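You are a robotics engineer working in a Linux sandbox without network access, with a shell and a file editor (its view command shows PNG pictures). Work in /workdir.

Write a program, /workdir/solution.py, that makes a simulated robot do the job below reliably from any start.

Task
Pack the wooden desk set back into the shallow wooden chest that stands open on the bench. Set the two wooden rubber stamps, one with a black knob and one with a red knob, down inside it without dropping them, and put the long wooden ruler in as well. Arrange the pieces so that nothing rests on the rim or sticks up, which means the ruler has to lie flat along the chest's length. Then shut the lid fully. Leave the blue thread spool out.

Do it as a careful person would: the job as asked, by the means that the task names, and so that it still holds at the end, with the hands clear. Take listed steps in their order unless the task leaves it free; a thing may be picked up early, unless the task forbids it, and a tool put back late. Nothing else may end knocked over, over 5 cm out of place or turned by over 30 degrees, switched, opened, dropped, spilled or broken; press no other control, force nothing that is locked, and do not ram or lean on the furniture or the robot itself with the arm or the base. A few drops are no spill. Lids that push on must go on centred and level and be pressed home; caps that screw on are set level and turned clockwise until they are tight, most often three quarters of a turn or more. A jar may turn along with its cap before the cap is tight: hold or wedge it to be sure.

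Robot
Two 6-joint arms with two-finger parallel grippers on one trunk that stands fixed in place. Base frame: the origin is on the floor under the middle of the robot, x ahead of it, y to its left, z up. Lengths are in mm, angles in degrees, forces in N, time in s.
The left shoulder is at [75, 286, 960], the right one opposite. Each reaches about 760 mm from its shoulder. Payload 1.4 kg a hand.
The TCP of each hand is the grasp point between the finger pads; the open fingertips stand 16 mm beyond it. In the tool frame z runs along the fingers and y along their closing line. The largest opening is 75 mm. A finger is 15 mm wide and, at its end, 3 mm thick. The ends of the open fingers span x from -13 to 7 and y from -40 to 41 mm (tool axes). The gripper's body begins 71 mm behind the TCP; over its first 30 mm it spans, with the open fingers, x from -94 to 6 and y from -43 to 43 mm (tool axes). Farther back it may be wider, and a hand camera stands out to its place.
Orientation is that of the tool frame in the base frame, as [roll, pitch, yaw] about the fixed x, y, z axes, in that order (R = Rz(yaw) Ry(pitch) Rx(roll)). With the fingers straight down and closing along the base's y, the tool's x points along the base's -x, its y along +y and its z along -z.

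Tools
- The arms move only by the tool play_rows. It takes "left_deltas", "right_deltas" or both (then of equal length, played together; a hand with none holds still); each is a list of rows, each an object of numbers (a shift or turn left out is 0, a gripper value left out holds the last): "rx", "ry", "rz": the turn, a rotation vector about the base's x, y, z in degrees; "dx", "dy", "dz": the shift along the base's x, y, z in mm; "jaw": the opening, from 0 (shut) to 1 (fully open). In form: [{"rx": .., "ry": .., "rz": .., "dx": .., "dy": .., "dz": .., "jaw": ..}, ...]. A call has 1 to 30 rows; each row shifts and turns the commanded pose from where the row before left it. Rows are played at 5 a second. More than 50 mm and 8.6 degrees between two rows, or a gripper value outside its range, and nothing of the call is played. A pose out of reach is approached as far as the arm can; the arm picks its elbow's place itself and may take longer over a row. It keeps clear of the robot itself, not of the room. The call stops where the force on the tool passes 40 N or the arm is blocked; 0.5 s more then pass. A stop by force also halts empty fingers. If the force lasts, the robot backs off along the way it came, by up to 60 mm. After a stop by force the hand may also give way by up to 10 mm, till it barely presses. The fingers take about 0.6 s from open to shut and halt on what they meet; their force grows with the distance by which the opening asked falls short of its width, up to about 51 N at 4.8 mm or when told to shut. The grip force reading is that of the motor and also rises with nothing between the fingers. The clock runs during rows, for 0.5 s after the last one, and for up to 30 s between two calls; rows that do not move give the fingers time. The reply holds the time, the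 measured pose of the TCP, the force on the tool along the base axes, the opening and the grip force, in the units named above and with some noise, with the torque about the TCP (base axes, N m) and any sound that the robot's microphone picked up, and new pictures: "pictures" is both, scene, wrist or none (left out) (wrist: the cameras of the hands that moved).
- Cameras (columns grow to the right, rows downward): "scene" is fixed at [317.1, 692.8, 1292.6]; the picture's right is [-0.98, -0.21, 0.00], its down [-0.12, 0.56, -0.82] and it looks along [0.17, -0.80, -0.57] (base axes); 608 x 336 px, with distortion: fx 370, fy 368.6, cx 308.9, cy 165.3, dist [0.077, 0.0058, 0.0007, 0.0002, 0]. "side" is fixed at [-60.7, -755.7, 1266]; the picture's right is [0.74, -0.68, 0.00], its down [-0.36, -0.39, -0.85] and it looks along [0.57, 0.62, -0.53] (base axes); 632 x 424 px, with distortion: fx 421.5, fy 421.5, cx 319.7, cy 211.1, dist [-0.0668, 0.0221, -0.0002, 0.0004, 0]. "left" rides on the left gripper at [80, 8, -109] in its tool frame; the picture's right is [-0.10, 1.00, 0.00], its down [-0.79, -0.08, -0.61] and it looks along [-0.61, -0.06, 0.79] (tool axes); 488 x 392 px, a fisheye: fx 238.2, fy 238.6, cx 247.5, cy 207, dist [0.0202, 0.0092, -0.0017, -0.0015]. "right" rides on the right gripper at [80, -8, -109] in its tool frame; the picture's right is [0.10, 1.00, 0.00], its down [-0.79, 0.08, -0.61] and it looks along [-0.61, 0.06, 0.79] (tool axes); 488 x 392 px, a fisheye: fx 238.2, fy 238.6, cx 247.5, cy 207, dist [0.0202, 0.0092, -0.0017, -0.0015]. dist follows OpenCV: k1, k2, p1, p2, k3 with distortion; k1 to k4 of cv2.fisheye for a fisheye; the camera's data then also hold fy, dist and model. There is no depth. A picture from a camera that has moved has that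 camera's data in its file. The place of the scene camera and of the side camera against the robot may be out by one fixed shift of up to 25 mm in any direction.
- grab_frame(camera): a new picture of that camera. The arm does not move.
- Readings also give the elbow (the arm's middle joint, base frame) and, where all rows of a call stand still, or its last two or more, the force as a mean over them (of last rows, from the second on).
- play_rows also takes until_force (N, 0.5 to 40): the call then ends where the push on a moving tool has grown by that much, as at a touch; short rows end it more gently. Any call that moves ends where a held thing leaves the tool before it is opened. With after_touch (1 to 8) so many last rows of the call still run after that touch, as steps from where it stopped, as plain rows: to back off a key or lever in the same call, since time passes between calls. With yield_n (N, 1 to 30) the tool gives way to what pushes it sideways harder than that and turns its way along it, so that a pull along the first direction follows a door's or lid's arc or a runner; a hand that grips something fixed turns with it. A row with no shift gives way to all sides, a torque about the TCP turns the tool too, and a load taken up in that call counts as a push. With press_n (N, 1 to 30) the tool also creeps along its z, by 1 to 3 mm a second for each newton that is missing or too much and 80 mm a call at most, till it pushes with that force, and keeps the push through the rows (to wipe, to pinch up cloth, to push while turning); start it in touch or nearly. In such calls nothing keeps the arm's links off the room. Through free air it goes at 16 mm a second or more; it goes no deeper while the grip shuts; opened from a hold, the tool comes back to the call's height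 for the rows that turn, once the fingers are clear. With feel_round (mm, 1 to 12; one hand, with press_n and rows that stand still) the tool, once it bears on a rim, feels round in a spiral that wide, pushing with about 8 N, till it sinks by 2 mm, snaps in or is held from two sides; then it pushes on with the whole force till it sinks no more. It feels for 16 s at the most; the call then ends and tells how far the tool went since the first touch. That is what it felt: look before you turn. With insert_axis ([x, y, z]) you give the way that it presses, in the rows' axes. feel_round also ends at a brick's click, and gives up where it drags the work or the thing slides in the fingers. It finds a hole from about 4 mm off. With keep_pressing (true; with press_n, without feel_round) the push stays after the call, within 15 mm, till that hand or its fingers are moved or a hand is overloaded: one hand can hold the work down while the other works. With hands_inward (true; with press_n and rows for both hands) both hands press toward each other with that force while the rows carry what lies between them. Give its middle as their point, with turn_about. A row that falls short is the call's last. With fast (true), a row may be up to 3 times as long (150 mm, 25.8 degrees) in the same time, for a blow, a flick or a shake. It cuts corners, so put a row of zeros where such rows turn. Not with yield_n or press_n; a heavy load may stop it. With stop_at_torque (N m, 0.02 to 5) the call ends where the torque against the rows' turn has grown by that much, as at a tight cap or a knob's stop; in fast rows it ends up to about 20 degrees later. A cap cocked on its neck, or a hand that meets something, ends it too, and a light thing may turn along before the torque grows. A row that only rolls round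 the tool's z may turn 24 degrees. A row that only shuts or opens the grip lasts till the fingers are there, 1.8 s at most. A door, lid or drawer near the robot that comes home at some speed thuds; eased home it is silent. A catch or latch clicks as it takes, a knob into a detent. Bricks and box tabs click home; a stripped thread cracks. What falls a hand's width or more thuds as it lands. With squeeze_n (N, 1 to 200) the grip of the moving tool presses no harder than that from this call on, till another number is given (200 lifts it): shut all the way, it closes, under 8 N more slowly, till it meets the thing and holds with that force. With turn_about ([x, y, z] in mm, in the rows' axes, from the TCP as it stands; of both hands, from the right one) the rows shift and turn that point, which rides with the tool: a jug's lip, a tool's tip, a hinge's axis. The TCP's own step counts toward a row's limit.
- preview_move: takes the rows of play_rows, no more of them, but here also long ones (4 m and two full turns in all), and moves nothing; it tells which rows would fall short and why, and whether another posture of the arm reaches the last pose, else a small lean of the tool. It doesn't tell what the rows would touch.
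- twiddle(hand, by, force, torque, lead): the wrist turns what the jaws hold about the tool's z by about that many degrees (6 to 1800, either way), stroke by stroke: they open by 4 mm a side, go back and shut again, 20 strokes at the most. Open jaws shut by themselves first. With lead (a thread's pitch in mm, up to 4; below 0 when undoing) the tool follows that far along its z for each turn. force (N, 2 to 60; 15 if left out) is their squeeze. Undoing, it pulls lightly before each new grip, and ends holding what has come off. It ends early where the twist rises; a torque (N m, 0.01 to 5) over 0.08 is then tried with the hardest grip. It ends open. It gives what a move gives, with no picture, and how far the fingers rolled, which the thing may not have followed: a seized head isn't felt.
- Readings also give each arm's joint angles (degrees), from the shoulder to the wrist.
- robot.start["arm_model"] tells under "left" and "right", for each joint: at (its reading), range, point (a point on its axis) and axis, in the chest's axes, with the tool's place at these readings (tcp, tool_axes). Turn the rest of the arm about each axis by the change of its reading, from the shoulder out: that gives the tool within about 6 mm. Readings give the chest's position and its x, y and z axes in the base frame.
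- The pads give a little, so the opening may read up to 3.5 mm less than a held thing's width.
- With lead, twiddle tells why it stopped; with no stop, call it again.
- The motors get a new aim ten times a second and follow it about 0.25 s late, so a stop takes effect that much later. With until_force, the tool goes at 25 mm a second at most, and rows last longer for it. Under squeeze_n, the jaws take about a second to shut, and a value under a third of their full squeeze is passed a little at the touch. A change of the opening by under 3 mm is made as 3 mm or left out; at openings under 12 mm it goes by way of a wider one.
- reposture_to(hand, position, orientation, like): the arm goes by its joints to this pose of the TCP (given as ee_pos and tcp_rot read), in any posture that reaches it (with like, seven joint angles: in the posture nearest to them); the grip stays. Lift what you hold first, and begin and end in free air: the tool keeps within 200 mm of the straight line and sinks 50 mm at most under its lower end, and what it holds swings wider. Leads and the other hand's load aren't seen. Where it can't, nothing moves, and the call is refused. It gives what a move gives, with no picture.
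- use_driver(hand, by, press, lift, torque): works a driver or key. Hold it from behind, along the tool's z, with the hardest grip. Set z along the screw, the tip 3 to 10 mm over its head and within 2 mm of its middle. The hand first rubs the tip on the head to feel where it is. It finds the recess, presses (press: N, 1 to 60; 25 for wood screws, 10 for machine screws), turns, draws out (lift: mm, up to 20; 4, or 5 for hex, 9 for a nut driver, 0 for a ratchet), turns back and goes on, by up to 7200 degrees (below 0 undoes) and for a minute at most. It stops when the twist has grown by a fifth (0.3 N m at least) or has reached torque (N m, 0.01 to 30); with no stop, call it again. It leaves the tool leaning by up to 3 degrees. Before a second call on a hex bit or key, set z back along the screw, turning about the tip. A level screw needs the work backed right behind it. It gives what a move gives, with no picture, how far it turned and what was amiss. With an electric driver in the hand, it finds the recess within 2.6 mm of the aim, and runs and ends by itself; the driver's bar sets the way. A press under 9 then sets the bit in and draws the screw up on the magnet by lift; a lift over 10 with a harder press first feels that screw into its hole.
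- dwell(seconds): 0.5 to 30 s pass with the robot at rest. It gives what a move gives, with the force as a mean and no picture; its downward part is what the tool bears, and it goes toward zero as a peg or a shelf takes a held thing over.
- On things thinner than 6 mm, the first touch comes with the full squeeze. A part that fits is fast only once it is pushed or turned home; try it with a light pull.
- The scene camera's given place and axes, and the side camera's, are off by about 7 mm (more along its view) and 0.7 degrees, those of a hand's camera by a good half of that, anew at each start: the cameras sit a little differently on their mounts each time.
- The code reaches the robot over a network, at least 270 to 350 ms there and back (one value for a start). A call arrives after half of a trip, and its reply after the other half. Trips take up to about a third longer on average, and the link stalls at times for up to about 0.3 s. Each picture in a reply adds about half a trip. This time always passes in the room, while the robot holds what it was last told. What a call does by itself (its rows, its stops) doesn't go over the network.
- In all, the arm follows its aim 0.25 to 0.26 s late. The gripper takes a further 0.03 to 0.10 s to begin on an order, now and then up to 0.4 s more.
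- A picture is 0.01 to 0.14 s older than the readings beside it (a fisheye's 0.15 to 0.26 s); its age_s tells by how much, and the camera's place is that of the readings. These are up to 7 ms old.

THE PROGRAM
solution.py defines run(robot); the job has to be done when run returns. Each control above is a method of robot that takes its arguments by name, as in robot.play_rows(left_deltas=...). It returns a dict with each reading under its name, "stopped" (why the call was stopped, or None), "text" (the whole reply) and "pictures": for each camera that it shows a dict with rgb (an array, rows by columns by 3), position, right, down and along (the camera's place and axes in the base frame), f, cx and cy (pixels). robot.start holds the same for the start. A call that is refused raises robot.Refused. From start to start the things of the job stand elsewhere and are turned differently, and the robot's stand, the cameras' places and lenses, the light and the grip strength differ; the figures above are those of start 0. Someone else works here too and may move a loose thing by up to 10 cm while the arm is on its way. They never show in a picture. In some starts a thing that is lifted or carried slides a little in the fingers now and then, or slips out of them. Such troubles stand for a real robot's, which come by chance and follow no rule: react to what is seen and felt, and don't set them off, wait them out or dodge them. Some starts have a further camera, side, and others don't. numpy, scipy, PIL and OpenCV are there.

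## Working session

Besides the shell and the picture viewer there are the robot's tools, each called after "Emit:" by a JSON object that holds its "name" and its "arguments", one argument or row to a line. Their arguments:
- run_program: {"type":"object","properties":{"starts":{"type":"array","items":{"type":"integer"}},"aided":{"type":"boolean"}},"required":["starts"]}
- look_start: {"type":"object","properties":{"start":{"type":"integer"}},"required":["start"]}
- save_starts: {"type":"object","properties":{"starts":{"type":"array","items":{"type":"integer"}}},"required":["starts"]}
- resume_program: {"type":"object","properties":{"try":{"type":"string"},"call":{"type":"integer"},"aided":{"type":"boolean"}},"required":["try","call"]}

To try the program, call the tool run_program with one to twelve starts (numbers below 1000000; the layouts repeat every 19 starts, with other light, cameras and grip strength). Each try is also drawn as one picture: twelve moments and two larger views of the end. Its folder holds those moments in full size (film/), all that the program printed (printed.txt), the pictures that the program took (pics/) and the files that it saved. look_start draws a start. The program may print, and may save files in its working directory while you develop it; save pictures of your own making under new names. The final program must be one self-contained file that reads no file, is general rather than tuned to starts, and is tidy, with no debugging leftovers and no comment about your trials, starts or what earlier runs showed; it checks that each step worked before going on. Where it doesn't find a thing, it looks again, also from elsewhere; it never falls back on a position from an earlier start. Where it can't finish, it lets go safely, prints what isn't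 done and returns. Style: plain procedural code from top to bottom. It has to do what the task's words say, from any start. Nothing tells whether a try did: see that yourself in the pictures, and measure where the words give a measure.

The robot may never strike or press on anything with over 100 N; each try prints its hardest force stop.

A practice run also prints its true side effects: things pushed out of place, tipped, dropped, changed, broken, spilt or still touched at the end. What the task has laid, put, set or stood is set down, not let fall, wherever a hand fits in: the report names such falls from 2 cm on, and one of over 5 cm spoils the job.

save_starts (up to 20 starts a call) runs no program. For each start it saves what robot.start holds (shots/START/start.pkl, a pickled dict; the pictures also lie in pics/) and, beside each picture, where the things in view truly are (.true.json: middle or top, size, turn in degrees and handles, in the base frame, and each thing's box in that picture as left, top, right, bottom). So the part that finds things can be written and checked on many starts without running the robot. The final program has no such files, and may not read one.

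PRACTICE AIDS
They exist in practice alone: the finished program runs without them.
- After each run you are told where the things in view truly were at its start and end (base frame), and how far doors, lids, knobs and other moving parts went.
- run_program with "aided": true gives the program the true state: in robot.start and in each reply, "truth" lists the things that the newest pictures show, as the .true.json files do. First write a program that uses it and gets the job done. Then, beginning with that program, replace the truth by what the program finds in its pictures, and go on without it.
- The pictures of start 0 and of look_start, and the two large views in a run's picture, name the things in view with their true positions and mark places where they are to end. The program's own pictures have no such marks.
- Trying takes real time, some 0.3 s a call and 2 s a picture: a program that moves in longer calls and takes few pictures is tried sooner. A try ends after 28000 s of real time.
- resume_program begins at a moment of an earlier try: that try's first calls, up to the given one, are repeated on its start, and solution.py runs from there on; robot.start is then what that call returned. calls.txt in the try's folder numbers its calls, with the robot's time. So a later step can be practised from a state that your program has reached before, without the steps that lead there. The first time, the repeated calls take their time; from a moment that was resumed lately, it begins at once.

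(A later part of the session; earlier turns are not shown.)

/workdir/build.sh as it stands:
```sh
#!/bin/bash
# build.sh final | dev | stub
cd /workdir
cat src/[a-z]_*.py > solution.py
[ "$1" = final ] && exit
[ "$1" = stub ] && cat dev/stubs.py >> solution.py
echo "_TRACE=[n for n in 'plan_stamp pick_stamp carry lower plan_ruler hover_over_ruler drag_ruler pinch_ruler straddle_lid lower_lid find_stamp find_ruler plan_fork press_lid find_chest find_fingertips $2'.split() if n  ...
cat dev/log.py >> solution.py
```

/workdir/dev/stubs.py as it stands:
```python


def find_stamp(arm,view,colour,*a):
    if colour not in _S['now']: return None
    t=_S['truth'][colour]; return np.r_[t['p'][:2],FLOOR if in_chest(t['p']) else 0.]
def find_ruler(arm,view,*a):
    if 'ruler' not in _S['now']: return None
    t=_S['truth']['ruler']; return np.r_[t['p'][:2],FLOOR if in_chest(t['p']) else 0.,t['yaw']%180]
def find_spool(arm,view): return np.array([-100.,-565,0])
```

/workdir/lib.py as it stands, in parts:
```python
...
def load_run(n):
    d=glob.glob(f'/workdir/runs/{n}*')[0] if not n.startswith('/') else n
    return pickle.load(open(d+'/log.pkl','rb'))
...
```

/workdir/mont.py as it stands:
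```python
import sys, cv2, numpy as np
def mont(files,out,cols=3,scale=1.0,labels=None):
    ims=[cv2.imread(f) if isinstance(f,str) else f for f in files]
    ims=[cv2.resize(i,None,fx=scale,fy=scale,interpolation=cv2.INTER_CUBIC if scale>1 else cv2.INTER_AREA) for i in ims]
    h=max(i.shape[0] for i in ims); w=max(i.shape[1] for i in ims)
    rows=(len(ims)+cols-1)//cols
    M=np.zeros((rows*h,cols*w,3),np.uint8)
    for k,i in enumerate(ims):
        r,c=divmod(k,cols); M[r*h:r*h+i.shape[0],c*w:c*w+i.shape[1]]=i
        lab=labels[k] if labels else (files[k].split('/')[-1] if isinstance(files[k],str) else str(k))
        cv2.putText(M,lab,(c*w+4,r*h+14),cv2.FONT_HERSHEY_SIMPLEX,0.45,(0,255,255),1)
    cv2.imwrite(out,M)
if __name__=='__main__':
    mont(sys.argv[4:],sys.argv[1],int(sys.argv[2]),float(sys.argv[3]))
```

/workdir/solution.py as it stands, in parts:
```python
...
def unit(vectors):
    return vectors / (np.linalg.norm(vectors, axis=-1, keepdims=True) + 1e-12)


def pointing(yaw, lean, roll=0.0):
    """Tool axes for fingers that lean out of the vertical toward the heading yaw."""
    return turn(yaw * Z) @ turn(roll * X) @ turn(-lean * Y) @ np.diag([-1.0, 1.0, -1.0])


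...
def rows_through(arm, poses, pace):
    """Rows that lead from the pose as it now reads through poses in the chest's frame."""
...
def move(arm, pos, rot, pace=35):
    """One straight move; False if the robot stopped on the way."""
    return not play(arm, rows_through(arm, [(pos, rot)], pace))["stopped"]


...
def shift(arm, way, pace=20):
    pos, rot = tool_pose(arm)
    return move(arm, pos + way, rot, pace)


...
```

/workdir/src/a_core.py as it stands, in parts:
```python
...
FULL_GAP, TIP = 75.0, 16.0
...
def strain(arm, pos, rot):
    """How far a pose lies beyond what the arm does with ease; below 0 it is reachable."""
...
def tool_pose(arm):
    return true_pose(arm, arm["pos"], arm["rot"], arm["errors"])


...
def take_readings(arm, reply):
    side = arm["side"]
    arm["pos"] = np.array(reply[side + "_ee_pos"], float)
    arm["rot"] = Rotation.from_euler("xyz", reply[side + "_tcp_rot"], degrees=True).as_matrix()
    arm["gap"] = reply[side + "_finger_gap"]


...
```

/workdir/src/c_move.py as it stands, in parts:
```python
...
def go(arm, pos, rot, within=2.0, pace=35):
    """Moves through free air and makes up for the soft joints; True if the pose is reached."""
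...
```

```bash
cd /workdir && cat > t55.py <<'EOF'
from lib import *
# per call: command, estimated fingertip, joints, force, true ruler
D=load_run(sys.argv[1]); a,b=int(sys.argv[2]),int(sys.argv[3]); c=D['c']
for n,(name,k,r) in list(enumerate(D['log'],1))[a-1:b]:
    side='left' if 'left_deltas' in k else 'right'
    arm=dict([l for l in D['looks'] if l['n']<=n and l['arm']['side']==side][-1]['arm']); take_readings(arm,r)
    rows=k[side+'_deltas']; cmd=np.array([[x.get(q,0) for q in('dx','dy','dz','rx','ry','rz')] for x in rows]).sum(0)
    pos,rot=tool_pose(arm); th=[e for e in r.get('truth',[]) if e['name']=='ruler']
    s='ruler %s y%d t%d'%((np.array(th[0]['centre'])-c)[:2],th[0]['yaw'],th[0]['tilt']) if th else ''
    J=np.array(r[side+'_joint angles'])[[0,1,3,4,5]]
    print(n,len(rows),cmd[:3],'tip',pos+TIP*rot[:,2],'J',J,'F',np.array(r[side+'_ft_force']),arm['gap'],s,(r['stopped'] or '')[18:60])
EOF
python3 t55.py 019_start127 107 121; echo; python3 t55.py 019_start127 140 151; echo;  python3 t55.py 019_start127 158 165; echo; python3 t55.py 019_start125 122 128; echo;  python3 t55.py 019_start125 178 182
```

```text
107 5 [ -7.2  -4.1 -98. ] tip [ -49.9 -465.6   70.4] J [-8.6 86.1 68.  29.  80.3] F [-1.1  0.4  2.9] 55.1 ruler [ -46. -405.] y-92 t0 
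108 1 [0. 0. 0.] tip [ -50.2 -465.4   70.7] J [-8.6 86.1 68.  29.  80.3] F [-2.6  0.6  2.5] 55.1 ruler [ -46. -405.] y-92 t0 
109 4 [  0.3  -6.5 -56.8] tip [ -46.9 -473.5   13.6] J [-9.5 99.4 53.5 29.5 80.5] F [ 1.8 -0.5 -2.2] 55.1 ruler [ -46. -405.] y-92 t0 
110 1 [-3.2  1.5  0.4] tip [ -49.7 -473.6   12.6] J [-9.4 99.3 54.  29.3 80.8] F [ 2.1  0.2 -0.1] 55.1 ruler [ -46. -405.] y-92 t0 
111 1 [-0.5  1.5  1.4] tip [ -52.9 -471.9   11.5] J [-9.3 99.3 54.5 29.3 80.7] F [ 5.9 -1.6 -5.4] 55.1 ruler [ -46. -405.] y-92 t0 
112 1 [ 2.6 -0.1  2.4] tip [ -55.6 -472.5   10.9] J [-9.5 99.4 54.5 29.6 80.7] F [-3.9  1.3  3.3] 55.1 ruler [ -46. -405.] y-92 t0 
113 1 [5.2 0.5 3. ] tip [ -51.7 -472.9   11.8] J [-9.4 99.3 54.2 29.3 80.6] F [-3.5  1.2  2.5] 55.1 ruler [ -46. -405.] y-92 t0 
114 1 [1.4 0.9 2.1] tip [ -52.4 -471.4   12.1] J [-9.3 99.3 54.2 29.6 80.6] F [ 1.3 -0.8 -1.8] 55.1 ruler [ -46. -405.] y-92 t0 
115 1 [0. 0. 0.] tip [ -52.3 -471.4   12.1] J [-9.3 99.3 54.2 29.6 80.6] F [ 1.7 -0.5 -2.3] 55.1 ruler [ -46. -405.] y-92 t0 
116 1 [ 3.5 -0.7  1.9] tip [ -50.9 -472.2   13.5] J [-9.3 99.2 54.1 29.7 80.7] F [ 6.2 -1.4 -6.9] 55.1 ruler [ -46. -405.] y-92 t0 
117 1 [2.1 0.1 0.5] tip [ -47.5 -472.2   15. ] J [-9.4 99.3 53.1 30.4 80.4] F [-6.3  2.3  3.2] 55.1 ruler [ -46. -405.] y-92 t0 
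118 1 [0. 0. 0.] tip [ -46.8 -471.5   15.4] J [-9.3 99.3 53.1 30.4 80.4] F [-1.8  0.1 -0.1] 55.1 ruler [ -46. -405.] y-92 t0 
119 5 [  0.2  -0.  -26. ] tip [ -35.6 -472.5    5.7] J [ -9.2 104.2  43.9  34.1  80.4] F [-2.2  0.4  4. ] 55.1 ruler [ -45. -405.] y-92 t0 
120 1 [0 0 0] tip [ -34.4 -473.4    5.1] J [ -9.2 104.7  43.   34.5  80.5] F [-4.5  0.8  5.7] 0.0 ruler [ -18. -407.] y-91 t0 
121 2 [0. 0. 0.] tip [ -34.3 -473.4    5.2] J [ -9.2 104.7  43.   34.5  80.5] F [-3.3  0.6  6.6] 0.0 ruler [ -18. -407.] y-91 t0 

140 5 [ -4.1  -4.4 -96.8] tip [ -50.  -462.1   72.2] J [-8.2 85.7 68.7 28.8 80.2] F [-7.4  1.6  5.9] 53.5 ruler [ -48. -400.] y-91 t0 
141 1 [0. 0. 0.] tip [ -49.1 -462.2   72.1] J [-8.2 85.7 68.4 28.8 80.3] F [-3.5  1.4  2.9] 53.5 ruler [ -48. -400.] y-91 t0 
142 4 [ -1.9  -2.7 -58.1] tip [ -49.8 -466.9   13.1] J [-8.4 99.1 54.5 29.4 81.2] F [-2.3  1.2  1.3] 53.5 ruler [ -48. -400.] y-91 t0 
143 1 [-1.6  1.8  0.8] tip [ -52.4 -465.5   11.7] J [-8.4 98.9 55.4 28.6 80.9] F [ 1.5  0.2 -0.3] 53.5 ruler [ -48. -400.] y-91 t0 
144 1 [1.  0.5 2.3] tip [ -55.4 -465.1   10.6] J [-8.4 98.9 55.8 28.6 80.9] F [ 2.1 -0.2 -3. ] 53.5 ruler [ -48. -400.] y-91 t0 
145 1 [3.9 0.1 3.4] tip [ -56.1 -465.    11. ] J [-8.4 99.  55.5 29.1 80.8] F [-4.7  2.   4. ] 53.5 ruler [ -48. -400.] y-91 t0 
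146 1 [4.5 0.  2.9] tip [ -54.4 -464.7   11.5] J [-8.4 98.9 55.4 28.8 80.7] F [ 2.6  0.9 -3.9] 53.5 ruler [ -48. -400.] y-91 t0 
147 1 [ 2.9 -0.2  2.5] tip [ -48.4 -465.6   14.3] J [-8.4 98.5 55.5 28.3 80.7] F [ 3.7 -1.3 -4.6] 53.5 ruler [ -48. -400.] y-91 t0 
148 1 [0. 0. 0.] tip [ -48.4 -465.6   14.3] J [-8.4 98.5 55.5 28.3 80.7] F [ 4.6 -0.3 -4.2] 53.5 ruler [ -48. -400.] y-91 t0 
149 5 [  0.2  -0.  -26. ] tip [ -37.8 -466.5    6. ] J [ -8.3 102.7  47.8  31.2  80.7] F [-6.4  1.6  8.8] 53.5 ruler [ -48. -400.] y-91 t0 
150 1 [0 0 0] tip [ -35.9 -467.1    5.3] J [ -8.3 103.   47.1  31.4  80.9] F [0.  0.  3.8] 0.0 ruler [ -22. -401.] y-90 t0 
151 2 [0. 0. 0.] tip [ -35.8 -467.1    5.2] J [ -8.3 103.   47.1  31.3  80.9] F [-0.3 -0.3  3.6] 0.0 ruler [ -22. -401.] y-90 t0 

158 1 [ -2.4  -0.5 -11.3] tip [ -38.4 -467.9   69.6] J [-8.5 88.1 63.1 31.2 80.8] F [-5.8  0.9  4.4] 54.1 ruler [ -36. -402.] y-93 t0 
159 1 [0. 0. 0.] tip [ -38.4 -467.7   69.8] J [-8.4 88.1 63.1 31.2 80.8] F [-4.7  0.1  2.9] 54.1 ruler [ -36. -402.] y-93 t0 
160 4 [ -1.6  -1.1 -55.7] tip [ -39.7 -468.6   14. ] J [ -8.5 101.2  48.6  32.7  80.9] F [-8.3  3.   6.7] 54.1 ruler [ -36. -402.] y-93 t0 
161 1 [0. 0. 0.] tip [ -39.4 -468.5   14.2] J [ -8.5 101.2  48.6  32.7  80.9] F [-4.2  1.7  3.9] 54.1 ruler [ -36. -402.] y-93 t0 
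162 5 [  0.2  -0.  -26. ] tip [ -38.  -468.6    2.2] J [ -8.5 107.6  37.1  39.2  80.9] F [-6.8  1.  12. ] 53.8 ruler [ -36. -402.] y-93 t0 
163 1 [0 0 0] tip [ -31.7 -470.2    2.1] J [ -8.5 107.8  36.5  38.2  81. ] F [ 4.2 -0.5  5.7] 33.0 ruler [ -26. -402.] y-94 t0 
164 2 [0. 0. 0.] tip [ -31.7 -470.2    2.1] J [ -8.5 107.8  36.6  38.2  81. ] F [3.7 0.1 5.8] 33.0 ruler [ -26. -402.] y-94 t0 
165 5 [-0.3  0.  40. ] tip [ -50.  -468.4   18.7] J [-8.6 98.9 52.9 31.8 81. ] F [ 1.4  0.2 -3.3] 33.0 ruler [ -45. -400.] y-94 t1 

122 5 [ -1.4  -5.2 -95.1] tip [ -48.4 -407.6   74.9] J [11.8 82.4 82.  -2.  95.9] F [ 1.2  1.8 -2.8] 75.1 ruler [ -44. -400.] y-90 t0 
123 1 [0. 0. 0.] tip [ -47.1 -407.2   75.1] J [11.7 82.4 82.1 -2.3 95.8] F [-1.3  0.7  2.1] 75.1 ruler [ -44. -400.] y-90 t0 
124 4 [ -0.8   0.3 -58.3] tip [ -48.  -408.1   16.8] J [11.7 95.  69.6 -2.  96.1] F [-4.7  0.   5.2] 75.1 ruler [ -44. -400.] y-90 t0 
125 1 [0. 0. 0.] tip [ -47.5 -407.7   16.8] J [11.7 95.  69.6 -2.  96.1] F [-2.9 -1.3  4.2] 75.1 ruler [ -44. -400.] y-90 t0 
126 6 [-12.3   5.3 -26.3] tip [ -31.6 -403.2    4.6] J [12.3 98.7 66.5 -7.6 97.2] F [-0.1 -1.8  6.2] 75.1 ruler [ -27. -398.] y-90 t0 
127 4 [-0. -0. 40.] tip [ -61.5 -408.2   20.4] J [12.4 92.4 77.1 -8.1 97. ] F [ 1.9 -0.6 -5.5] 75.1 ruler [ -51. -402.] y-88 t0 
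128 3 [0 0 0] tip [ -61.7 -408.1   20.3] J [12.4 92.4 77.1 -8.  97. ] F [ 2.3 -0.6 -3.7] 75.1 ruler [ -51. -402.] y-88 t0 

178 1 [4.8 1.4 3.4] tip [ -43.5 -407.3   14.4] J [11.9 95.8 68.  -1.2 97.4] F [-0.1 -0.2 -1.3] 75.1 ruler [ -38. -404.] y-93 t0 
179 1 [2.2 0.7 2.4] tip [ -39.6 -405.6   17.7] J [12.  95.4 68.2 -1.4 97.4] F [ 3.7  0.3 -3.9] 75.1 ruler [ -38. -404.] y-93 t0 
180 1 [0. 0. 0.] tip [ -39.6 -405.7   17.6] J [12.  95.4 68.2 -1.4 97.4] F [ 1.4  1.5 -3.7] 75.1 ruler [ -38. -404.] y-93 t0 
181 6 [ -0.3   3.9 -26. ] tip [ -25.3 -402.1    4.3] J [ 12.5 100.3  59.6   1.3  99.8] F [ 3.  -1.  -2.2] 75.1 ruler [ -36. -403.] y-93 t0 
182 4 [ 0.   0.  39.9] tip [ -35.3 -402.2   33.3] J [12.7 92.6 69.9 -0.1 99.8] F [ 3.6  0.  -4.3] 75.1 ruler [ -38. -403.] y-93 t0 
```

```bash
cd /workdir && sed -n '/plan_ruler/,$p' runs/019_start117/trace.txt | grep -v "  go \|look#" | cut -c1-200 | head -50;  python3 t55.py 019_start117 86 92; python3 t55.py 019_start117 98 118 
```

```text
[83 152.5] plan_ruler right  -> ([ -50. -402.    0.   90.],(60,10),-20,25) at [-256.7 -413.4  531.4] gap 55.7
[89 165.9] find_ruler right 1.73/0.00 [  -2.  -430.5    0.    90. ] -> [  -1.  -429.5    0.    90.3] 
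[90 169.1] MOVED ruler [   0. -425.] [  64. -445.] -92.0
[91 170.2] MOVED ruler [  64. -445.] [  86. -452.] -94.0
[95 174.5] find_ruler right 0.06/0.00 [  -1.  -429.5    0.    90.3] -> None 
[95 174.5] hover_over_ruler right   -> False at [  -8.8 -429.9   30.2] gap 74.7
[95 174.5] drag_ruler right  [ -50. -402.    0.   90.] -> None at [  -8.8 -429.9   30.2] gap 74.7
[98 181.0] find_ruler right 1.25/0.00 [  -1.  -429.5    0.    90.3] -> [  85.7 -457.3    0.    86.6] 
[98 181.0] plan_ruler right  -> ([ -50. -402.    0.   90.],(60,10),-20,25) at [ -15.1 -429.2  165. ] gap 74.7
[103 190.1] find_ruler right 1.27/0.00 [  85.7 -457.3    0.    86.6] -> [  85.7 -456.4    0.    86.3] 
[105 194.2] hover_over_ruler right   -> True at [  68.5 -456.    28.7] gap 74.7
[107 201.3] drag_ruler right  [ -50. -402.    0.   90.] -> None at [ -73.3 -399.9   33.5] gap 74.7
[110 206.3] find_ruler right 0.70/0.00 [ -50. -402.    0.   90.] -> [  91.6 -455.     0.    88.6] 
[110 206.3] plan_ruler right  -> ([ -50. -402.    0.   90.],(60,10),-20,25) at [ -72.7 -399.1  174. ] gap 74.7
[114 214.9] find_ruler right 1.27/0.00 [  91.6 -455.     0.    88.6] -> [  92. -457.    0.   88.] 
[116 218.9] hover_over_ruler right   -> True at [  75.2 -456.2   28.7] gap 74.7
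[117 220.6] NOTE right hand out of reach, approached as far as the arm can: row 4 (row 4: joint 2 at its end (1 is at the shoulder); short by 4.0 mm and 0.0 degrees)
[118 222.2] drag_ruler right  [ -50. -402.    0.   90.] -> None at [  55.  -454.8   28.5] gap 74.7
[121 227.3] find_ruler right 1.62/0.00 [ -50. -402.    0.   90.] -> [ 100.9 -458.3    0.    88. ] 
[121 227.3] plan_ruler right  -> ([ -50. -402.    0.   90.],(60,10),-20,25) at [  64.4 -455.4  178.6] gap 74.7
[126 235.7] find_ruler right 1.34/0.00 [ 100.9 -458.3    0.    88. ] -> [  98.1 -457.2    0.    88. ] 
[132 244.2] hover_over_ruler right   -> True at [  78.3 -456.    26.2] gap 74.7
[133 245.7] NOTE right hand out of reach, approached as far as the arm can: row 3 (row 3: joint 2 at its end (1 is at the shoulder); short by 8.0 mm and 0.0 degrees)
[134 247.4] drag_ruler right  [ -50. -402.    0.   90.] -> None at [  70.9 -455.9   41.9] gap 74.7
[137 252.2] find_ruler right 0.71/0.00 [ -50. -402.    0.   90.] -> [  89.1 -452.8    0.    84.3] 
[137 252.2] plan_ruler right  -> ([ -50. -402.    0.   90.],(60,10),-20,25) at [  80.  -457.4  180.4] gap 74.7
[141 259.7] find_ruler right 1.39/0.00 [  89.1 -452.8    0.    84.3] -> [  85.8 -455.5    0.    84. ] 
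[147 268.2] hover_over_ruler right   -> True at [  65.7 -454.    26.3] gap 74.7
[149 275.2] drag_ruler right  [ -50. -402.    0.   90.] -> None at [ -68.6 -401.9   39.3] gap 74.7
[152 280.0] find_ruler right 0.64/0.00 [ -50. -402.    0.   90.] -> [  89.3 -457.8    0.    85. ] 
[152 280.0] plan_ruler right  -> ([ -40. -402.    0.   90.],(60,10),-20,25) at [ -70.1 -401.   173.1] gap 74.7
[156 288.4] find_ruler right 1.27/0.00 [  89.3 -457.8    0.    85. ] -> [  88.6 -457.7    0.    84.6] 
[159 293.7] hover_over_ruler right   -> True at [  69.1 -457.    28.1] gap 74.7
[160 295.4] STOP in row 5 (right hand): the force on the tool passed its limit at 40 N (the reading bl(57,-160,12 y-91 t0) re(57,156,12 y-3 t0) ru(105,-454,0 y-95 t0) lid 92.0
[160 295.4] MOVED ruler [  90. -453.] [ 105. -454.] -95.0
[162 298.8] drag_ruler right  [ -40. -402.    0.   90.] -> None at [  70.9 -457.2   47.3] gap 74.7
[165 303.6] find_ruler right 1.64/0.00 [ -40. -402.    0.   90.] -> [ 106.1 -456.3    0.    85.7] 
[165 303.6] plan_ruler right  -> ([ -40. -402.    0.   90.],(60,10),-20,25) at [  72.7 -456.9  175.1] gap 74.7
[170 312.1] find_ruler right 1.22/0.00 [ 106.1 -456.3    0.    85.7] -> [ 104.3 -455.2    0.    85.3] 
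[182 327.1] hover_over_ruler right   -> True at [  85.6 -454.6   27.8] gap 74.7
[183 328.6] NOTE right hand out of reach, approached as far as the arm can: row 3 (row 3: joint 2 at its end (1 is at the shoulder); short by 9.0 mm and 0.0 degrees)
[184 330.3] drag_ruler right  [ -40. -402.    0.   90.] -> None at [  61.7 -451.6   35.2] gap 74.7
[187 335.1] find_ruler right 1.70/0.00 [ -40. -402.    0.   90.] -> [ 106.7 -459.4    0.    85.7] 
[187 335.1] plan_ruler right  -> ([ -40. -402.    0.   90.],(60,10),-20,25) at [  75.7 -453.6  182.7] gap 74.7
[192 343.5] find_ruler right 1.23/0.00 [ 106.7 -459.4    0.    85.7] -> [ 105.3 -458.3    0.    85.7] 
[194 347.9] hover_over_ruler right   -> True at [  89.  -457.9   29. ] gap 74.7
[195 349.1] NOTE right hand out of reach, approached as far as the arm can: row 2 (row 2: joint 2 at its end (1 is at the shoulder); short by 5.0 mm and 0.0 degrees)
[196 350.8] drag_ruler right  [ -40. -402.    0.   90.] -> None at [  71.8 -455.1   45.4] gap 74.7
[199 355.6] find_ruler right 1.69/0.00 [ -40. -402.    0.   90.] -> [ 106.9 -457.4    0.    85.7] 
[199 355.6] plan_ruler right  -> ([ -40. -402.    0.   90.],(60,10),-20,25) at [  80.2 -455.6  177.1] gap 74.7
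86 2 [0 0 0] tip [-255.8 -414.   516.9] J [ -5.7  -1.5 104.6  76.7  89.6] F [ 0.9  0.9 -1.1] 74.7 ruler [   0. -425.] y-90 t0 
87 13 [ 250.7  -17.7 -362.3] tip [  -1.8 -434.9  164.1] J [-5.5 67.2 87.4  2.8 88.4] F [-5.   0.4  4.3] 74.7 ruler [   0. -425.] y-90 t0 
88 5 [  0.2   4.2 -91.3] tip [  -1.7 -431.5   73.6] J [-5.3 84.4 75.7 -2.6 88.1] F [-3.8 -0.3  3.4] 74.7 ruler [   0. -425.] y-90 t0 
89 1 [0. 0. 0.] tip [  -1.5 -431.5   73.7] J [-5.3 84.4 75.7 -2.6 88.1] F [-3.1  0.1  2.8] 74.7 ruler [   0. -425.] y-90 t0 
90 4 [  0.6   1.9 -56.7] tip [   1.7 -429.    17.7] J [-5.  97.1 62.3 -2.3 87.9] F [-5.6  0.3  5. ] 74.7 ruler [  64. -445.] y-92 t0 
91 1 [-2.6 -0.5 -0.6] tip [   1.8 -428.9   18. ] J [-5.1 97.  62.4 -2.3 87.6] F [-1.7 -0.1  2.2] 74.7 ruler [  86. -452.] y-94 t0 
92 1 [-2.7 -0.5 -0.8] tip [   1.5 -428.9   17.9] J [-5.1 97.  62.5 -2.3 87.6] F [ 0.7 -0.5  1.6] 74.7 ruler [  86. -452.] y-94 t0 
98 1 [0. 0. 0.] tip [  -8.5 -429.1  150.5] J [-5.2 69.  87.7  1.4 87.8] F [ 3.4  0.  -3.3] 74.7 ruler [  86. -452.] y-94 t0 
99 2 [0 0 0] tip [  -8.6 -429.1  150.6] J [-5.2 69.  87.8  1.4 87.8] F [ 3.3 -0.3 -2.4] 74.7 ruler [  86. -452.] y-94 t0 
100 1 [-0.   0.   9.9] tip [  -8.3 -428.5  160.3] J [-5.1 67.3 88.3  2.7 87.8] F [ 2.8 -0.1 -5.1] 74.7 ruler [  86. -452.] y-94 t0 
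101 3 [ 83.7 -28.2  -3.1] tip [  80.  -456.7  170.4] J [ -7.3  73.4  82.3 -17.2  87.7] F [-4.8  0.9  2.4] 74.7 ruler [  86. -452.] y-94 t0 
102 5 [ -1.   -0.7 -97.5] tip [  80.8 -460.    76.3] J [ -7.8  92.5  66.3 -20.7  87.3] F [-5.6  2.   6.6] 74.7 ruler [  86. -452.] y-94 t0 
103 1 [0. 0. 0.] tip [  80.9 -459.8   76.4] J [ -7.8  92.5  66.3 -20.7  87.3] F [-4.4  0.9  4.5] 74.7 ruler [  86. -452.] y-94 t0 
104 4 [ -2.    3.4 -59.2] tip [  80.7 -458.3   19.3] J [ -7.6 106.9  48.9 -17.8  87.3] F [-9.1  1.7  8.9] 74.7 ruler [  86. -452.] y-94 t0 
105 1 [-1.9  1.9 -2.1] tip [  79.7 -456.7   17.2] J [ -7.5 107.3  48.7 -17.8  87.4] F [-3.7 -0.3  4.2] 74.7 ruler [  86. -452.] y-94 t0 
106 23 [-135.8   54.   -27.8] tip [ -29.3 -400.9    5.5] J [ -1.8 101.5  88.1 -56.5  88.9] F [ 1.3 -0.4  3. ] 74.7 ruler [  93. -452.] y-92 t0 
107 4 [-0.1  0.  40. ] tip [ -62.3 -399.9   22. ] J [ -1.8  94.6  99.1 -54.9  88.9] F [-0.8  0.  -3.1] 74.7 ruler [  93. -452.] y-92 t0 
108 3 [0 0 0] tip [ -62.7 -399.7   21.4] J [ -1.8  94.6  99.1 -54.8  89. ] F [ 0.   0.1 -2.6] 74.7 ruler [  93. -452.] y-92 t0 
109 8 [ -0.5   0.  142.2] tip [ -61.7 -399.   162.3] J [ -1.6  63.2 123.8 -48.   89. ] F [ 0.7 -0.1 -4.3] 74.7 ruler [  93. -452.] y-92 t0 
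110 1 [0. 0. 0.] tip [ -61.7 -399.   162.3] J [ -1.6  63.2 123.8 -48.   89. ] F [ 0.  -0.3 -2.4] 74.7 ruler [  93. -452.] y-92 t0 
111 2 [0 0 0] tip [ -61.7 -399.   162.4] J [ -1.6  63.2 123.8 -48.   89. ] F [ 0.2 -1.4 -3.3] 74.7 ruler [  93. -452.] y-92 t0 
112 5 [145.5 -55.6   2.4] tip [  89.2 -455.6  174. ] J [ -7.4  74.   80.1 -16.2  86.6] F [-4.9  1.4  3.1] 74.7 ruler [  93. -452.] y-92 t0 
113 6 [  -4.1    0.4 -100.9] tip [  80.5 -454.2   70.6] J [ -7.5  93.7  64.1 -18.5  86.2] F [-6.3  1.4  4.9] 74.7 ruler [  93. -452.] y-92 t0 
114 1 [0. 0. 0.] tip [  80.6 -454.1   70.8] J [ -7.5  93.7  64.1 -18.5  86.1] F [-3.3 -0.4  3.6] 74.7 ruler [  93. -452.] y-92 t0 
115 4 [  4.4  -2.8 -53.9] tip [  89.2 -456.5   19.1] J [ -7.7 109.1  43.4 -14.4  86. ] F [1.3 0.8 1.4] 74.7 ruler [  93. -452.] y-92 t0 
116 1 [-4.1 -0.4 -2. ] tip [  86.3 -456.5   17.3] J [ -7.7 109.   44.1 -14.9  86.1] F [ 1.8 -0.3 -0.8] 74.7 ruler [  93. -452.] y-92 t0 
117 23 [-142.4   54.3  -28. ] tip [  96.5 -458.3    6.5] J [ -7.7 116.1  32.2 -12.   86.1] F [-0.5 -0.1  4. ] 74.7 ruler [  99. -454.] y-92 t0 
118 4 [-0.   0.  39.8] tip [  65.8 -455.1   16.6] J [ -7.8 104.7  53.9 -18.5  86.1] F [-4.1  0.9 -0.5] 74.7 ruler [  99. -453.] y-92 t0 
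```

```bash
cd /workdir && cat > mkexp.py <<'EOF'
# mkexp.py RUN CALL body.py : solution.py = sources + arm state at that call + experiment body
from lib import *
import subprocess
D=load_run(sys.argv[1]); n=int(sys.argv[2]); arms={}
for l in D['looks']:
    if l['n']<=n: arms[l['arm']['side']]=l['arm']
subprocess.run(['./build.sh','final'])
s=open('solution.py').read()
st={k:dict(side=k,base=a['base'].tolist(),errors=a['errors'].tolist(),doubt=a['doubt'].tolist(),m0=a['mount'][0].tolist(),m1=a['mount'][1].tolist()) for k,a in arms.items()}
s+='''

_ST=%r
_C=np.array(%r)
np.set_printoptions(linewidth=200,suppress=True,precision=1)
def restore(robot):
    arms={}
    for k,a in _ST.items():
        arm=dict(robot=robot,side=k,base=np.array(a['base']),errors=np.array(a['errors']),doubt=np.array(a['doubt']),mount=(np.array(a['m0']),np.array(a['m1'])),tips_found=True)
        take_readings(arm,robot.start); arms[k]=arm
    return arms
_play=play; _T={}
def play(arm,rows,**k):
    r=_play(arm,rows,**k); _T['r']=r
    for e in r.get('truth',[]):
        if e['name']=='ruler': _T['ruler']=np.r_[(np.array(e['centre'])-_C)[:2],0,e['yaw']%%180]
    return r
def show(arm,label=''):
    r=_T['r']; pos,rot=tool_pose(arm); sd=arm['side']
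    print(label,'tip',pos+TIP*rot[:,2],'J',np.array(r[sd+'_joint angles'])[[1,3,4]],'F',np.array(r[sd+'_ft_force']),arm['gap'],'ru',_T.get('ruler',np.zeros(4))[[0,1,3]],(r['stopped'] or '')[18:70])
'''%(st,D['c'].tolist())+open(sys.argv[3]).read()
open('solution.py','w').write(s)
EOF
cat > x1.py <<'EOF'
def give(arm,pos):
    way=pos-arm["base"]-arm["errors"][6:9]
    return unit(np.cross(way,np.cross(Z,way)))
def run(robot):
    arm=restore(robot)['right']; play(arm,[{"dx":0.}]); show(arm,'start')
    ruler=_T['ruler']; rot=pointing(ruler[3]-90,44); pos=ruler[:3]+[-4,0,3]-TIP*rot[:,2]; u=give(arm,pos); print(u)
    move(arm,pos+25*u,rot,10); show(arm,'hover')
    for d in (10,0,-10,-20,-30):
        r=rows_through(arm,[(tool_pose(arm)[0]-(15 if d==10 else 10)*u,tool_pose(arm)[1])],6); play(arm,r); show(arm,'press %d'%d)
    for i in range(8):
        play(arm,[{"dx":-5.,"dy":1.5}]*2); show(arm,'drag')
    shift(arm,40*u,10); show(arm,'lift')
EOF
python3 mkexp.py 019_start117 103 x1.py
```

```text
(no output)
```

Emit:
{"name": "resume_program", "arguments": {
  "try": "019_start117",
  "call": 103,
  "aided": true
}}

```text
start 117: the program ran to its end; ended at 212 s after 16 calls; force stops 0; side effects: bench is still touched; picture: runs/020_start117/film.png
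truly, at the start (base frame, mm): rubber stamp middle [440.0, -240.0, 492.0], turned -90.0 degrees; silverware chest top [540.0, 85.0, 468.0], turned -90.0 degrees; rubber stamp middle [440.0, -360.0, 492.0], turned -90.0 degrees; ruler middle [540.0, -340.0, 456.0], turned -90.0 degrees; silverware chest lid middle [693.0, 85.0, 681.0], turned to 92.0 degrees (shut 0.0, open 92.0)
truly, at the end (base frame, mm): rubber stamp middle [597.0, -75.0, 504.0], turned -91.0 degrees; silverware chest top [540.0, 85.0, 468.0], turned -90.0 degrees; rubber stamp middle [597.0, 241.0, 504.0], turned -3.0 degrees; ruler middle [626.0, -367.0, 456.0], turned -94.0 degrees; silverware chest lid middle [693.0, 85.0, 681.0], turned to 92.0 degrees (shut 0.0, open 92.0); thread spool middle [440.0, -480.0, 477.0], turned -90.0 degrees; wooden bench middle [592.0, -185.0, 431.0], turned -90.0 degrees; picture frame middle [520.0, -672.0, 466.0], turned -90.0 degrees; picture frame middle [513.0, -674.0, 486.0], turned -90.0 degrees; picture frame middle [512.0, -673.0, 507.0], turned -88.0 degrees; picture frame middle [513.0, -671.0, 530.0], turned -91.0 degrees; picture frame middle [510.0, -671.0, 571.0], turned -92.0 degrees; picture frame middle [518.0, -677.0, 550.0], turned -89.0 degrees; picture frame middle [528.0, -665.0, 594.0], turned -87.0 degrees; picture frame middle [518.0, -678.0, 614.0], turned -95.0 degrees; picture frame middle [526.0, -668.0, 658.0], turned -94.0 degrees
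truly, parts that move: silverware chest lid turns from 0 (shut) to 92 (open) degrees: 92 at the start, 92 to 92 on the way, 92 at the end
start tip [  81.  -459.8   76.5] J [ 92.5  66.3 -20.7] F [-3.4  0.7  2.9] 74.7 ru [  86. -452.   86.] 
[ 0.7 -0.1  0.7]
hover tip [ 104.9 -455.1   27.2] J [111.   36.5 -10.1] F [-3.7  0.7  4.5] 74.7 ru [  86. -452.   86.] 
press 10 tip [  92.9 -453.2   13.7] J [112.   38.1 -12.2] F [ 0.5 -0.8  0.6] 74.7 ru [  86. -452.   86.] 
press 0 tip [  87.8 -452.3    7.8] J [112.3  39.6 -14.4] F [-1.2 -0.4  2.5] 74.7 ru [  86. -452.   86.] 
press -10 tip [  88.5 -452.1    7.8] J [112.3  40.9 -17.1] F [-0.4 -0.4  3.6] 74.7 ru [  86. -452.   86.] 
press -20 tip [  91.7 -452.6    7.1] J [113.3  40.4 -19.2] F [-3.4 -0.8  6.2] 74.7 ru [  86. -452.   86.] 
press -30 tip [  93.4 -453.     7.4] J [113.7  40.8 -21.7] F [-0.2 -0.9  5.1] 74.7 ru [  86. -452.   86.] 
drag tip [  85.8 -450.4    7.8] J [111.8  47.5 -28. ] F [ 5.2 -1.2 -2.9] 74.7 ru [  86. -452.   86.] 
drag tip [  76.8 -447.     7.9] J [110.1  52.6 -31.6] F [ 3.3 -1.1  0.1] 74.7 ru [  86. -452.   86.] 
drag tip [  64.5 -444.5    5.2] J [108.8  57.3 -34.5] F [ 3.3 -1.2 -0.1] 74.7 ru [  86. -452.   86.] 
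drag tip [  55.  -441.2    5.3] J [107.5  61.5 -37.5] F [ 2.5 -0.5  0.2] 74.7 ru [  86. -452.   86.] 
drag tip [  45.9 -438.7    5.1] J [106.5  65.2 -40.4] F [ 3.1 -0.9  0.5] 74.7 ru [  86. -452.   86.] 
drag tip [  34.5 -434.9    5.3] J [105.4  69.4 -43.4] F [ 1.3 -0.4  1. ] 74.7 ru [  86. -452.   86.] 
drag tip [  24.5 -431.7    5.5] J [104.7  72.9 -46.3] F [ 2.8 -0.1 -0.6] 74.7 ru [  86. -452.   86.] 
drag tip [  14.5 -428.3    5.2] J [104.2  76.  -49. ] F [ 1.3 -0.6  1.4] 74.7 ru [  86. -452.   86.] 
lift tip [   5.9 -428.     5.6] J [100.6  77.1 -40.1] F [ 1.4  0.2 -3.9] 74.7 ru [  86. -452.   86.]
```

```bash
cd /workdir && cat > x1.py <<'EOF'
def give(arm,pos):
    way=pos-arm["base"]-arm["errors"][6:9]
    return unit(np.cross(way,np.cross(Z,way)))
def run(robot):
    arm=restore(robot)['right']; play(arm,[{"dx":0.}]); show(arm,'start')
    for lean,off,press in ((38,-4,18),(33,-4,18),(44,24,18),(38,-2,18),(44,-2,12),(28,0,18)):
        ruler=_T['ruler']; rot=pointing(ruler[3]-90,lean); pos=ruler[:3]+[off,0,5]-TIP*rot[:,2]; u=give(arm,pos)
        print('== lean',lean,'off',off,'strain',strain(arm,pos,rot))
        go(arm,pos+70*Z,rot,8)
        move(arm,pos+25*u,rot,10); show(arm,'hover')
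        move(arm,pos-press*u,rot,6); show(arm,'press')
        for i in range(2):
            play(arm,[{"dx":-4.}]*3); show(arm,'drag')
        shift(arm,35*u+30*Z,10); show(arm,'lift')
EOF
python3 mkexp.py 019_start117 103 x1.py
```

```text
(no output)
```

Emit:
{"name": "resume_program", "arguments": {
  "try": "019_start117",
  "call": 103,
  "aided": true
}}

```text
start 117: the program ran to its end; ended at 259 s after 37 calls; force stops 0; side effects: none; picture: runs/021_start117/film.png
truly, at the start (base frame, mm): rubber stamp middle [440.0, -240.0, 492.0], turned -90.0 degrees; silverware chest top [540.0, 85.0, 468.0], turned -90.0 degrees; rubber stamp middle [440.0, -360.0, 492.0], turned -90.0 degrees; ruler middle [540.0, -340.0, 456.0], turned -90.0 degrees; silverware chest lid middle [693.0, 85.0, 681.0], turned to 92.0 degrees (shut 0.0, open 92.0)
truly, at the end (base frame, mm): rubber stamp middle [597.0, -75.0, 504.0], turned -91.0 degrees; silverware chest top [540.0, 85.0, 468.0], turned -90.0 degrees; rubber stamp middle [597.0, 241.0, 504.0], turned -3.0 degrees; ruler middle [491.0, -354.0, 456.0], turned -96.0 degrees; silverware chest lid middle [693.0, 85.0, 681.0], turned to 92.0 degrees (shut 0.0, open 92.0); thread spool middle [440.0, -480.0, 477.0], turned -90.0 degrees; wooden bench middle [592.0, -185.0, 431.0], turned -90.0 degrees; picture frame middle [513.0, -671.0, 530.0], turned -91.0 degrees; picture frame middle [512.0, -673.0, 507.0], turned -88.0 degrees; picture frame middle [513.0, -674.0, 486.0], turned -90.0 degrees; picture frame middle [520.0, -672.0, 466.0], turned -90.0 degrees; picture frame middle [510.0, -671.0, 571.0], turned -92.0 degrees; picture frame middle [528.0, -665.0, 594.0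], turned -87.0 degrees; picture frame middle [518.0, -677.0, 550.0], turned -89.0 degrees; picture frame middle [518.0, -678.0, 614.0], turned -95.0 degrees; picture frame middle [526.0, -668.0, 658.0], turned -94.0 degrees
truly, parts that move: silverware chest lid turns from 0 (shut) to 92 (open) degrees: 92 at the start, 92 to 92 on the way, 92 at the end
 64.2 -450.     7.2] J [107.8  45.3  -8.5] F [ 5.  -0.4 -2.7] 74.7 ru [  67. -450.   86.] 
drag tip [  54.3 -449.5    7.3] J [105.4  51.9 -12.9] F [ 6.  -1.3 -2.4] 74.7 ru [  58. -449.   86.] 
lift tip [  49.2 -449.1   41.9] J [96.7 58.8 -6.6] F [ 4.3 -0.4 -5.4] 74.7 ru [  42. -447.   85.] 
== lean 44 off 24 strain -14.9914168910596
hover tip [  93.7 -450.9   39.2] J [103.8  50.8 -17.6] F [-9.6  0.3  9.2] 74.7 ru [  42. -447.   85.] 
press tip [  72.3 -446.6    4.4] J [109.4  50.7 -24.7] F [-5.9 -0.1  8.3] 74.7 ru [  42. -447.   85.] 
drag tip [  64.5 -445.9    5.1] J [108.1  56.1 -30.3] F [ 3.3 -1.8 -1. ] 74.7 ru [  39. -447.   85.] 
drag tip [  52.9 -446.4    5.2] J [106.5  61.3 -34. ] F [ 3.7  0.3 -2. ] 74.7 ru [  28. -446.   85.] 
lift tip [  45.7 -444.6   34.7] J [ 97.1  69.9 -27.8] F [ 2.4 -0.4 -4.2] 74.7 ru [   9. -444.   85.] 
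== lean 38 off -2 strain -51.610444400660924
hover tip [  30.3 -446.6   32.2] J [ 95.5  71.  -22.9] F [-6.4  1.5  7.3] 74.7 ru [   9. -444.   85.] 
press tip [  15.3 -445.4    7.4] J [100.1  72.  -31.1] F [-3.9  0.4  7.4] 74.7 ru [  16. -445.   85.] 
drag tip [   8.5 -445.4    7.9] J [ 99.8  75.4 -35.7] F [1.9 0.3 0. ] 74.7 ru [  10. -445.   85.] 
drag tip [  -1.3 -445.6    7.9] J [ 99.3  78.8 -39.2] F [2.6 0.1 0.3] 74.7 ru [   0. -445.   85.] 
lift tip [ -12.2 -444.5   36.7] J [ 90.5  85.2 -30.3] F [ 1.8 -0.1 -4.7] 74.7 ru [ -21. -442.   84.] 
== lean 44 off -2 strain -82.38706051921827
hover tip [   5.4 -446.6   35.1] J [ 94.4  84.7 -42.4] F [-3.5 -1.1  6.9] 74.7 ru [ -21. -442.   84.] 
press tip [ -16.  -443.2    8.1] J [100.   84.3 -48.7] F [-0.1  0.   5.2] 74.7 ru [ -20. -442.   84.] 
drag tip [ -24.3 -443.8    8.4] J [ 99.9  86.7 -51.6] F [1.6 0.8 2.8] 74.7 ru [ -20. -442.   84.] 
drag tip [ -40.7 -442.2    5.5] J [100.   90.  -54.4] F [-0.1  0.3  2.9] 74.7 ru [ -20. -442.   84.] 
lift tip [ -39.3 -443.4   40.5] J [ 90.5  97.  -48.3] F [ 0.6  0.1 -3.1] 74.7 ru [ -20. -442.   84.] 
== lean 28 off 0 strain -50.58424367967598
hover tip [   9.5 -444.6   33.8] J [93.4 68.7 -9. ] F [-3.6  0.4  4.4] 74.7 ru [ -20. -442.   84.] 
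press tip [ -13.2 -442.3    6.4] J [ 96.8  72.2 -17.2] F [-4.5  1.2 10.9] 74.7 ru [ -15. -443.   84.] 
drag tip [ -13.7 -442.7    7.1] J [ 96.5  75.2 -22.4] F [ 3.5 -1.   1.2] 74.7 ru [ -15. -443.   84.] 
drag tip [ -22.7 -442.7    7. ] J [ 95.8  79.  -26.4] F [ 2.9  0.  -0.4] 74.7 ru [ -24. -442.   84.] 
lift tip [ -37.2 -441.2   37. ] J [ 88.  84. -17.] F [ 2.6 -0.5 -5.1] 74.7 ru [ -49. -439.   84.]
```

```bash
cd /workdir && head -14 runs/021_start117/printed.txt
```

```text
start tip [  81.  -459.8   76.5] J [ 92.5  66.3 -20.7] F [-3.8  0.4  4.7] 74.7 ru [  86. -452.   86.] 
== lean 38 off -4 strain 9.176235580185221
hover tip [  89.9 -449.6   17.9] J [117.4  19.1   9.5] F [ 0.6 -1.   0.8] 74.7 ru [  86. -452.   86.] 
press tip [  97.  -452.4   15.6] J [114.2  30.6  -4.6] F [-7.5  0.5 10.1] 74.7 ru [  89. -453.   87.] 
drag tip [  85.5 -451.5   11. ] J [110.6  41.8 -13.7] F [-0.7  0.9  2.4] 74.7 ru [  88. -452.   87.] 
drag tip [  71.2 -450.7    7.8] J [108.1  48.6 -17.3] F [ 7.1 -0.4 -6.1] 74.7 ru [  80. -451.   87.] 
lift tip [  67.4 -450.6   42.6] J [ 98.6  57.4 -12.1] F [ 5.9 -0.6 -6.5] 74.7 ru [  67. -450.   86.] 
== lean 33 off -4 strain 5.128592625516944
hover tip [  76.9 -452.4   26.4] J [111.2  27.9  11.4] F [ 5.2 -0.6 -2.5] 74.7 ru [  67. -450.   86.] 
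press tip [  67.4 -450.4    5.8] J [110.4  37.8  -1.5] F [-8.6  1.1 10.5] 74.7 ru [  69. -450.   86.] 
drag tip [  64.2 -450.     7.2] J [107.8  45.3  -8.5] F [ 5.  -0.4 -2.7] 74.7 ru [  67. -450.   86.] 
drag tip [  54.3 -449.5    7.3] J [105.4  51.9 -12.9] F [ 6.  -1.3 -2.4] 74.7 ru [  58. -449.   86.] 
lift tip [  49.2 -449.1   41.9] J [96.7 58.8 -6.6] F [ 4.3 -0.4 -5.4] 74.7 ru [  42. -447.   85.] 
== lean 44 off 24 strain -14.9914168910596
```

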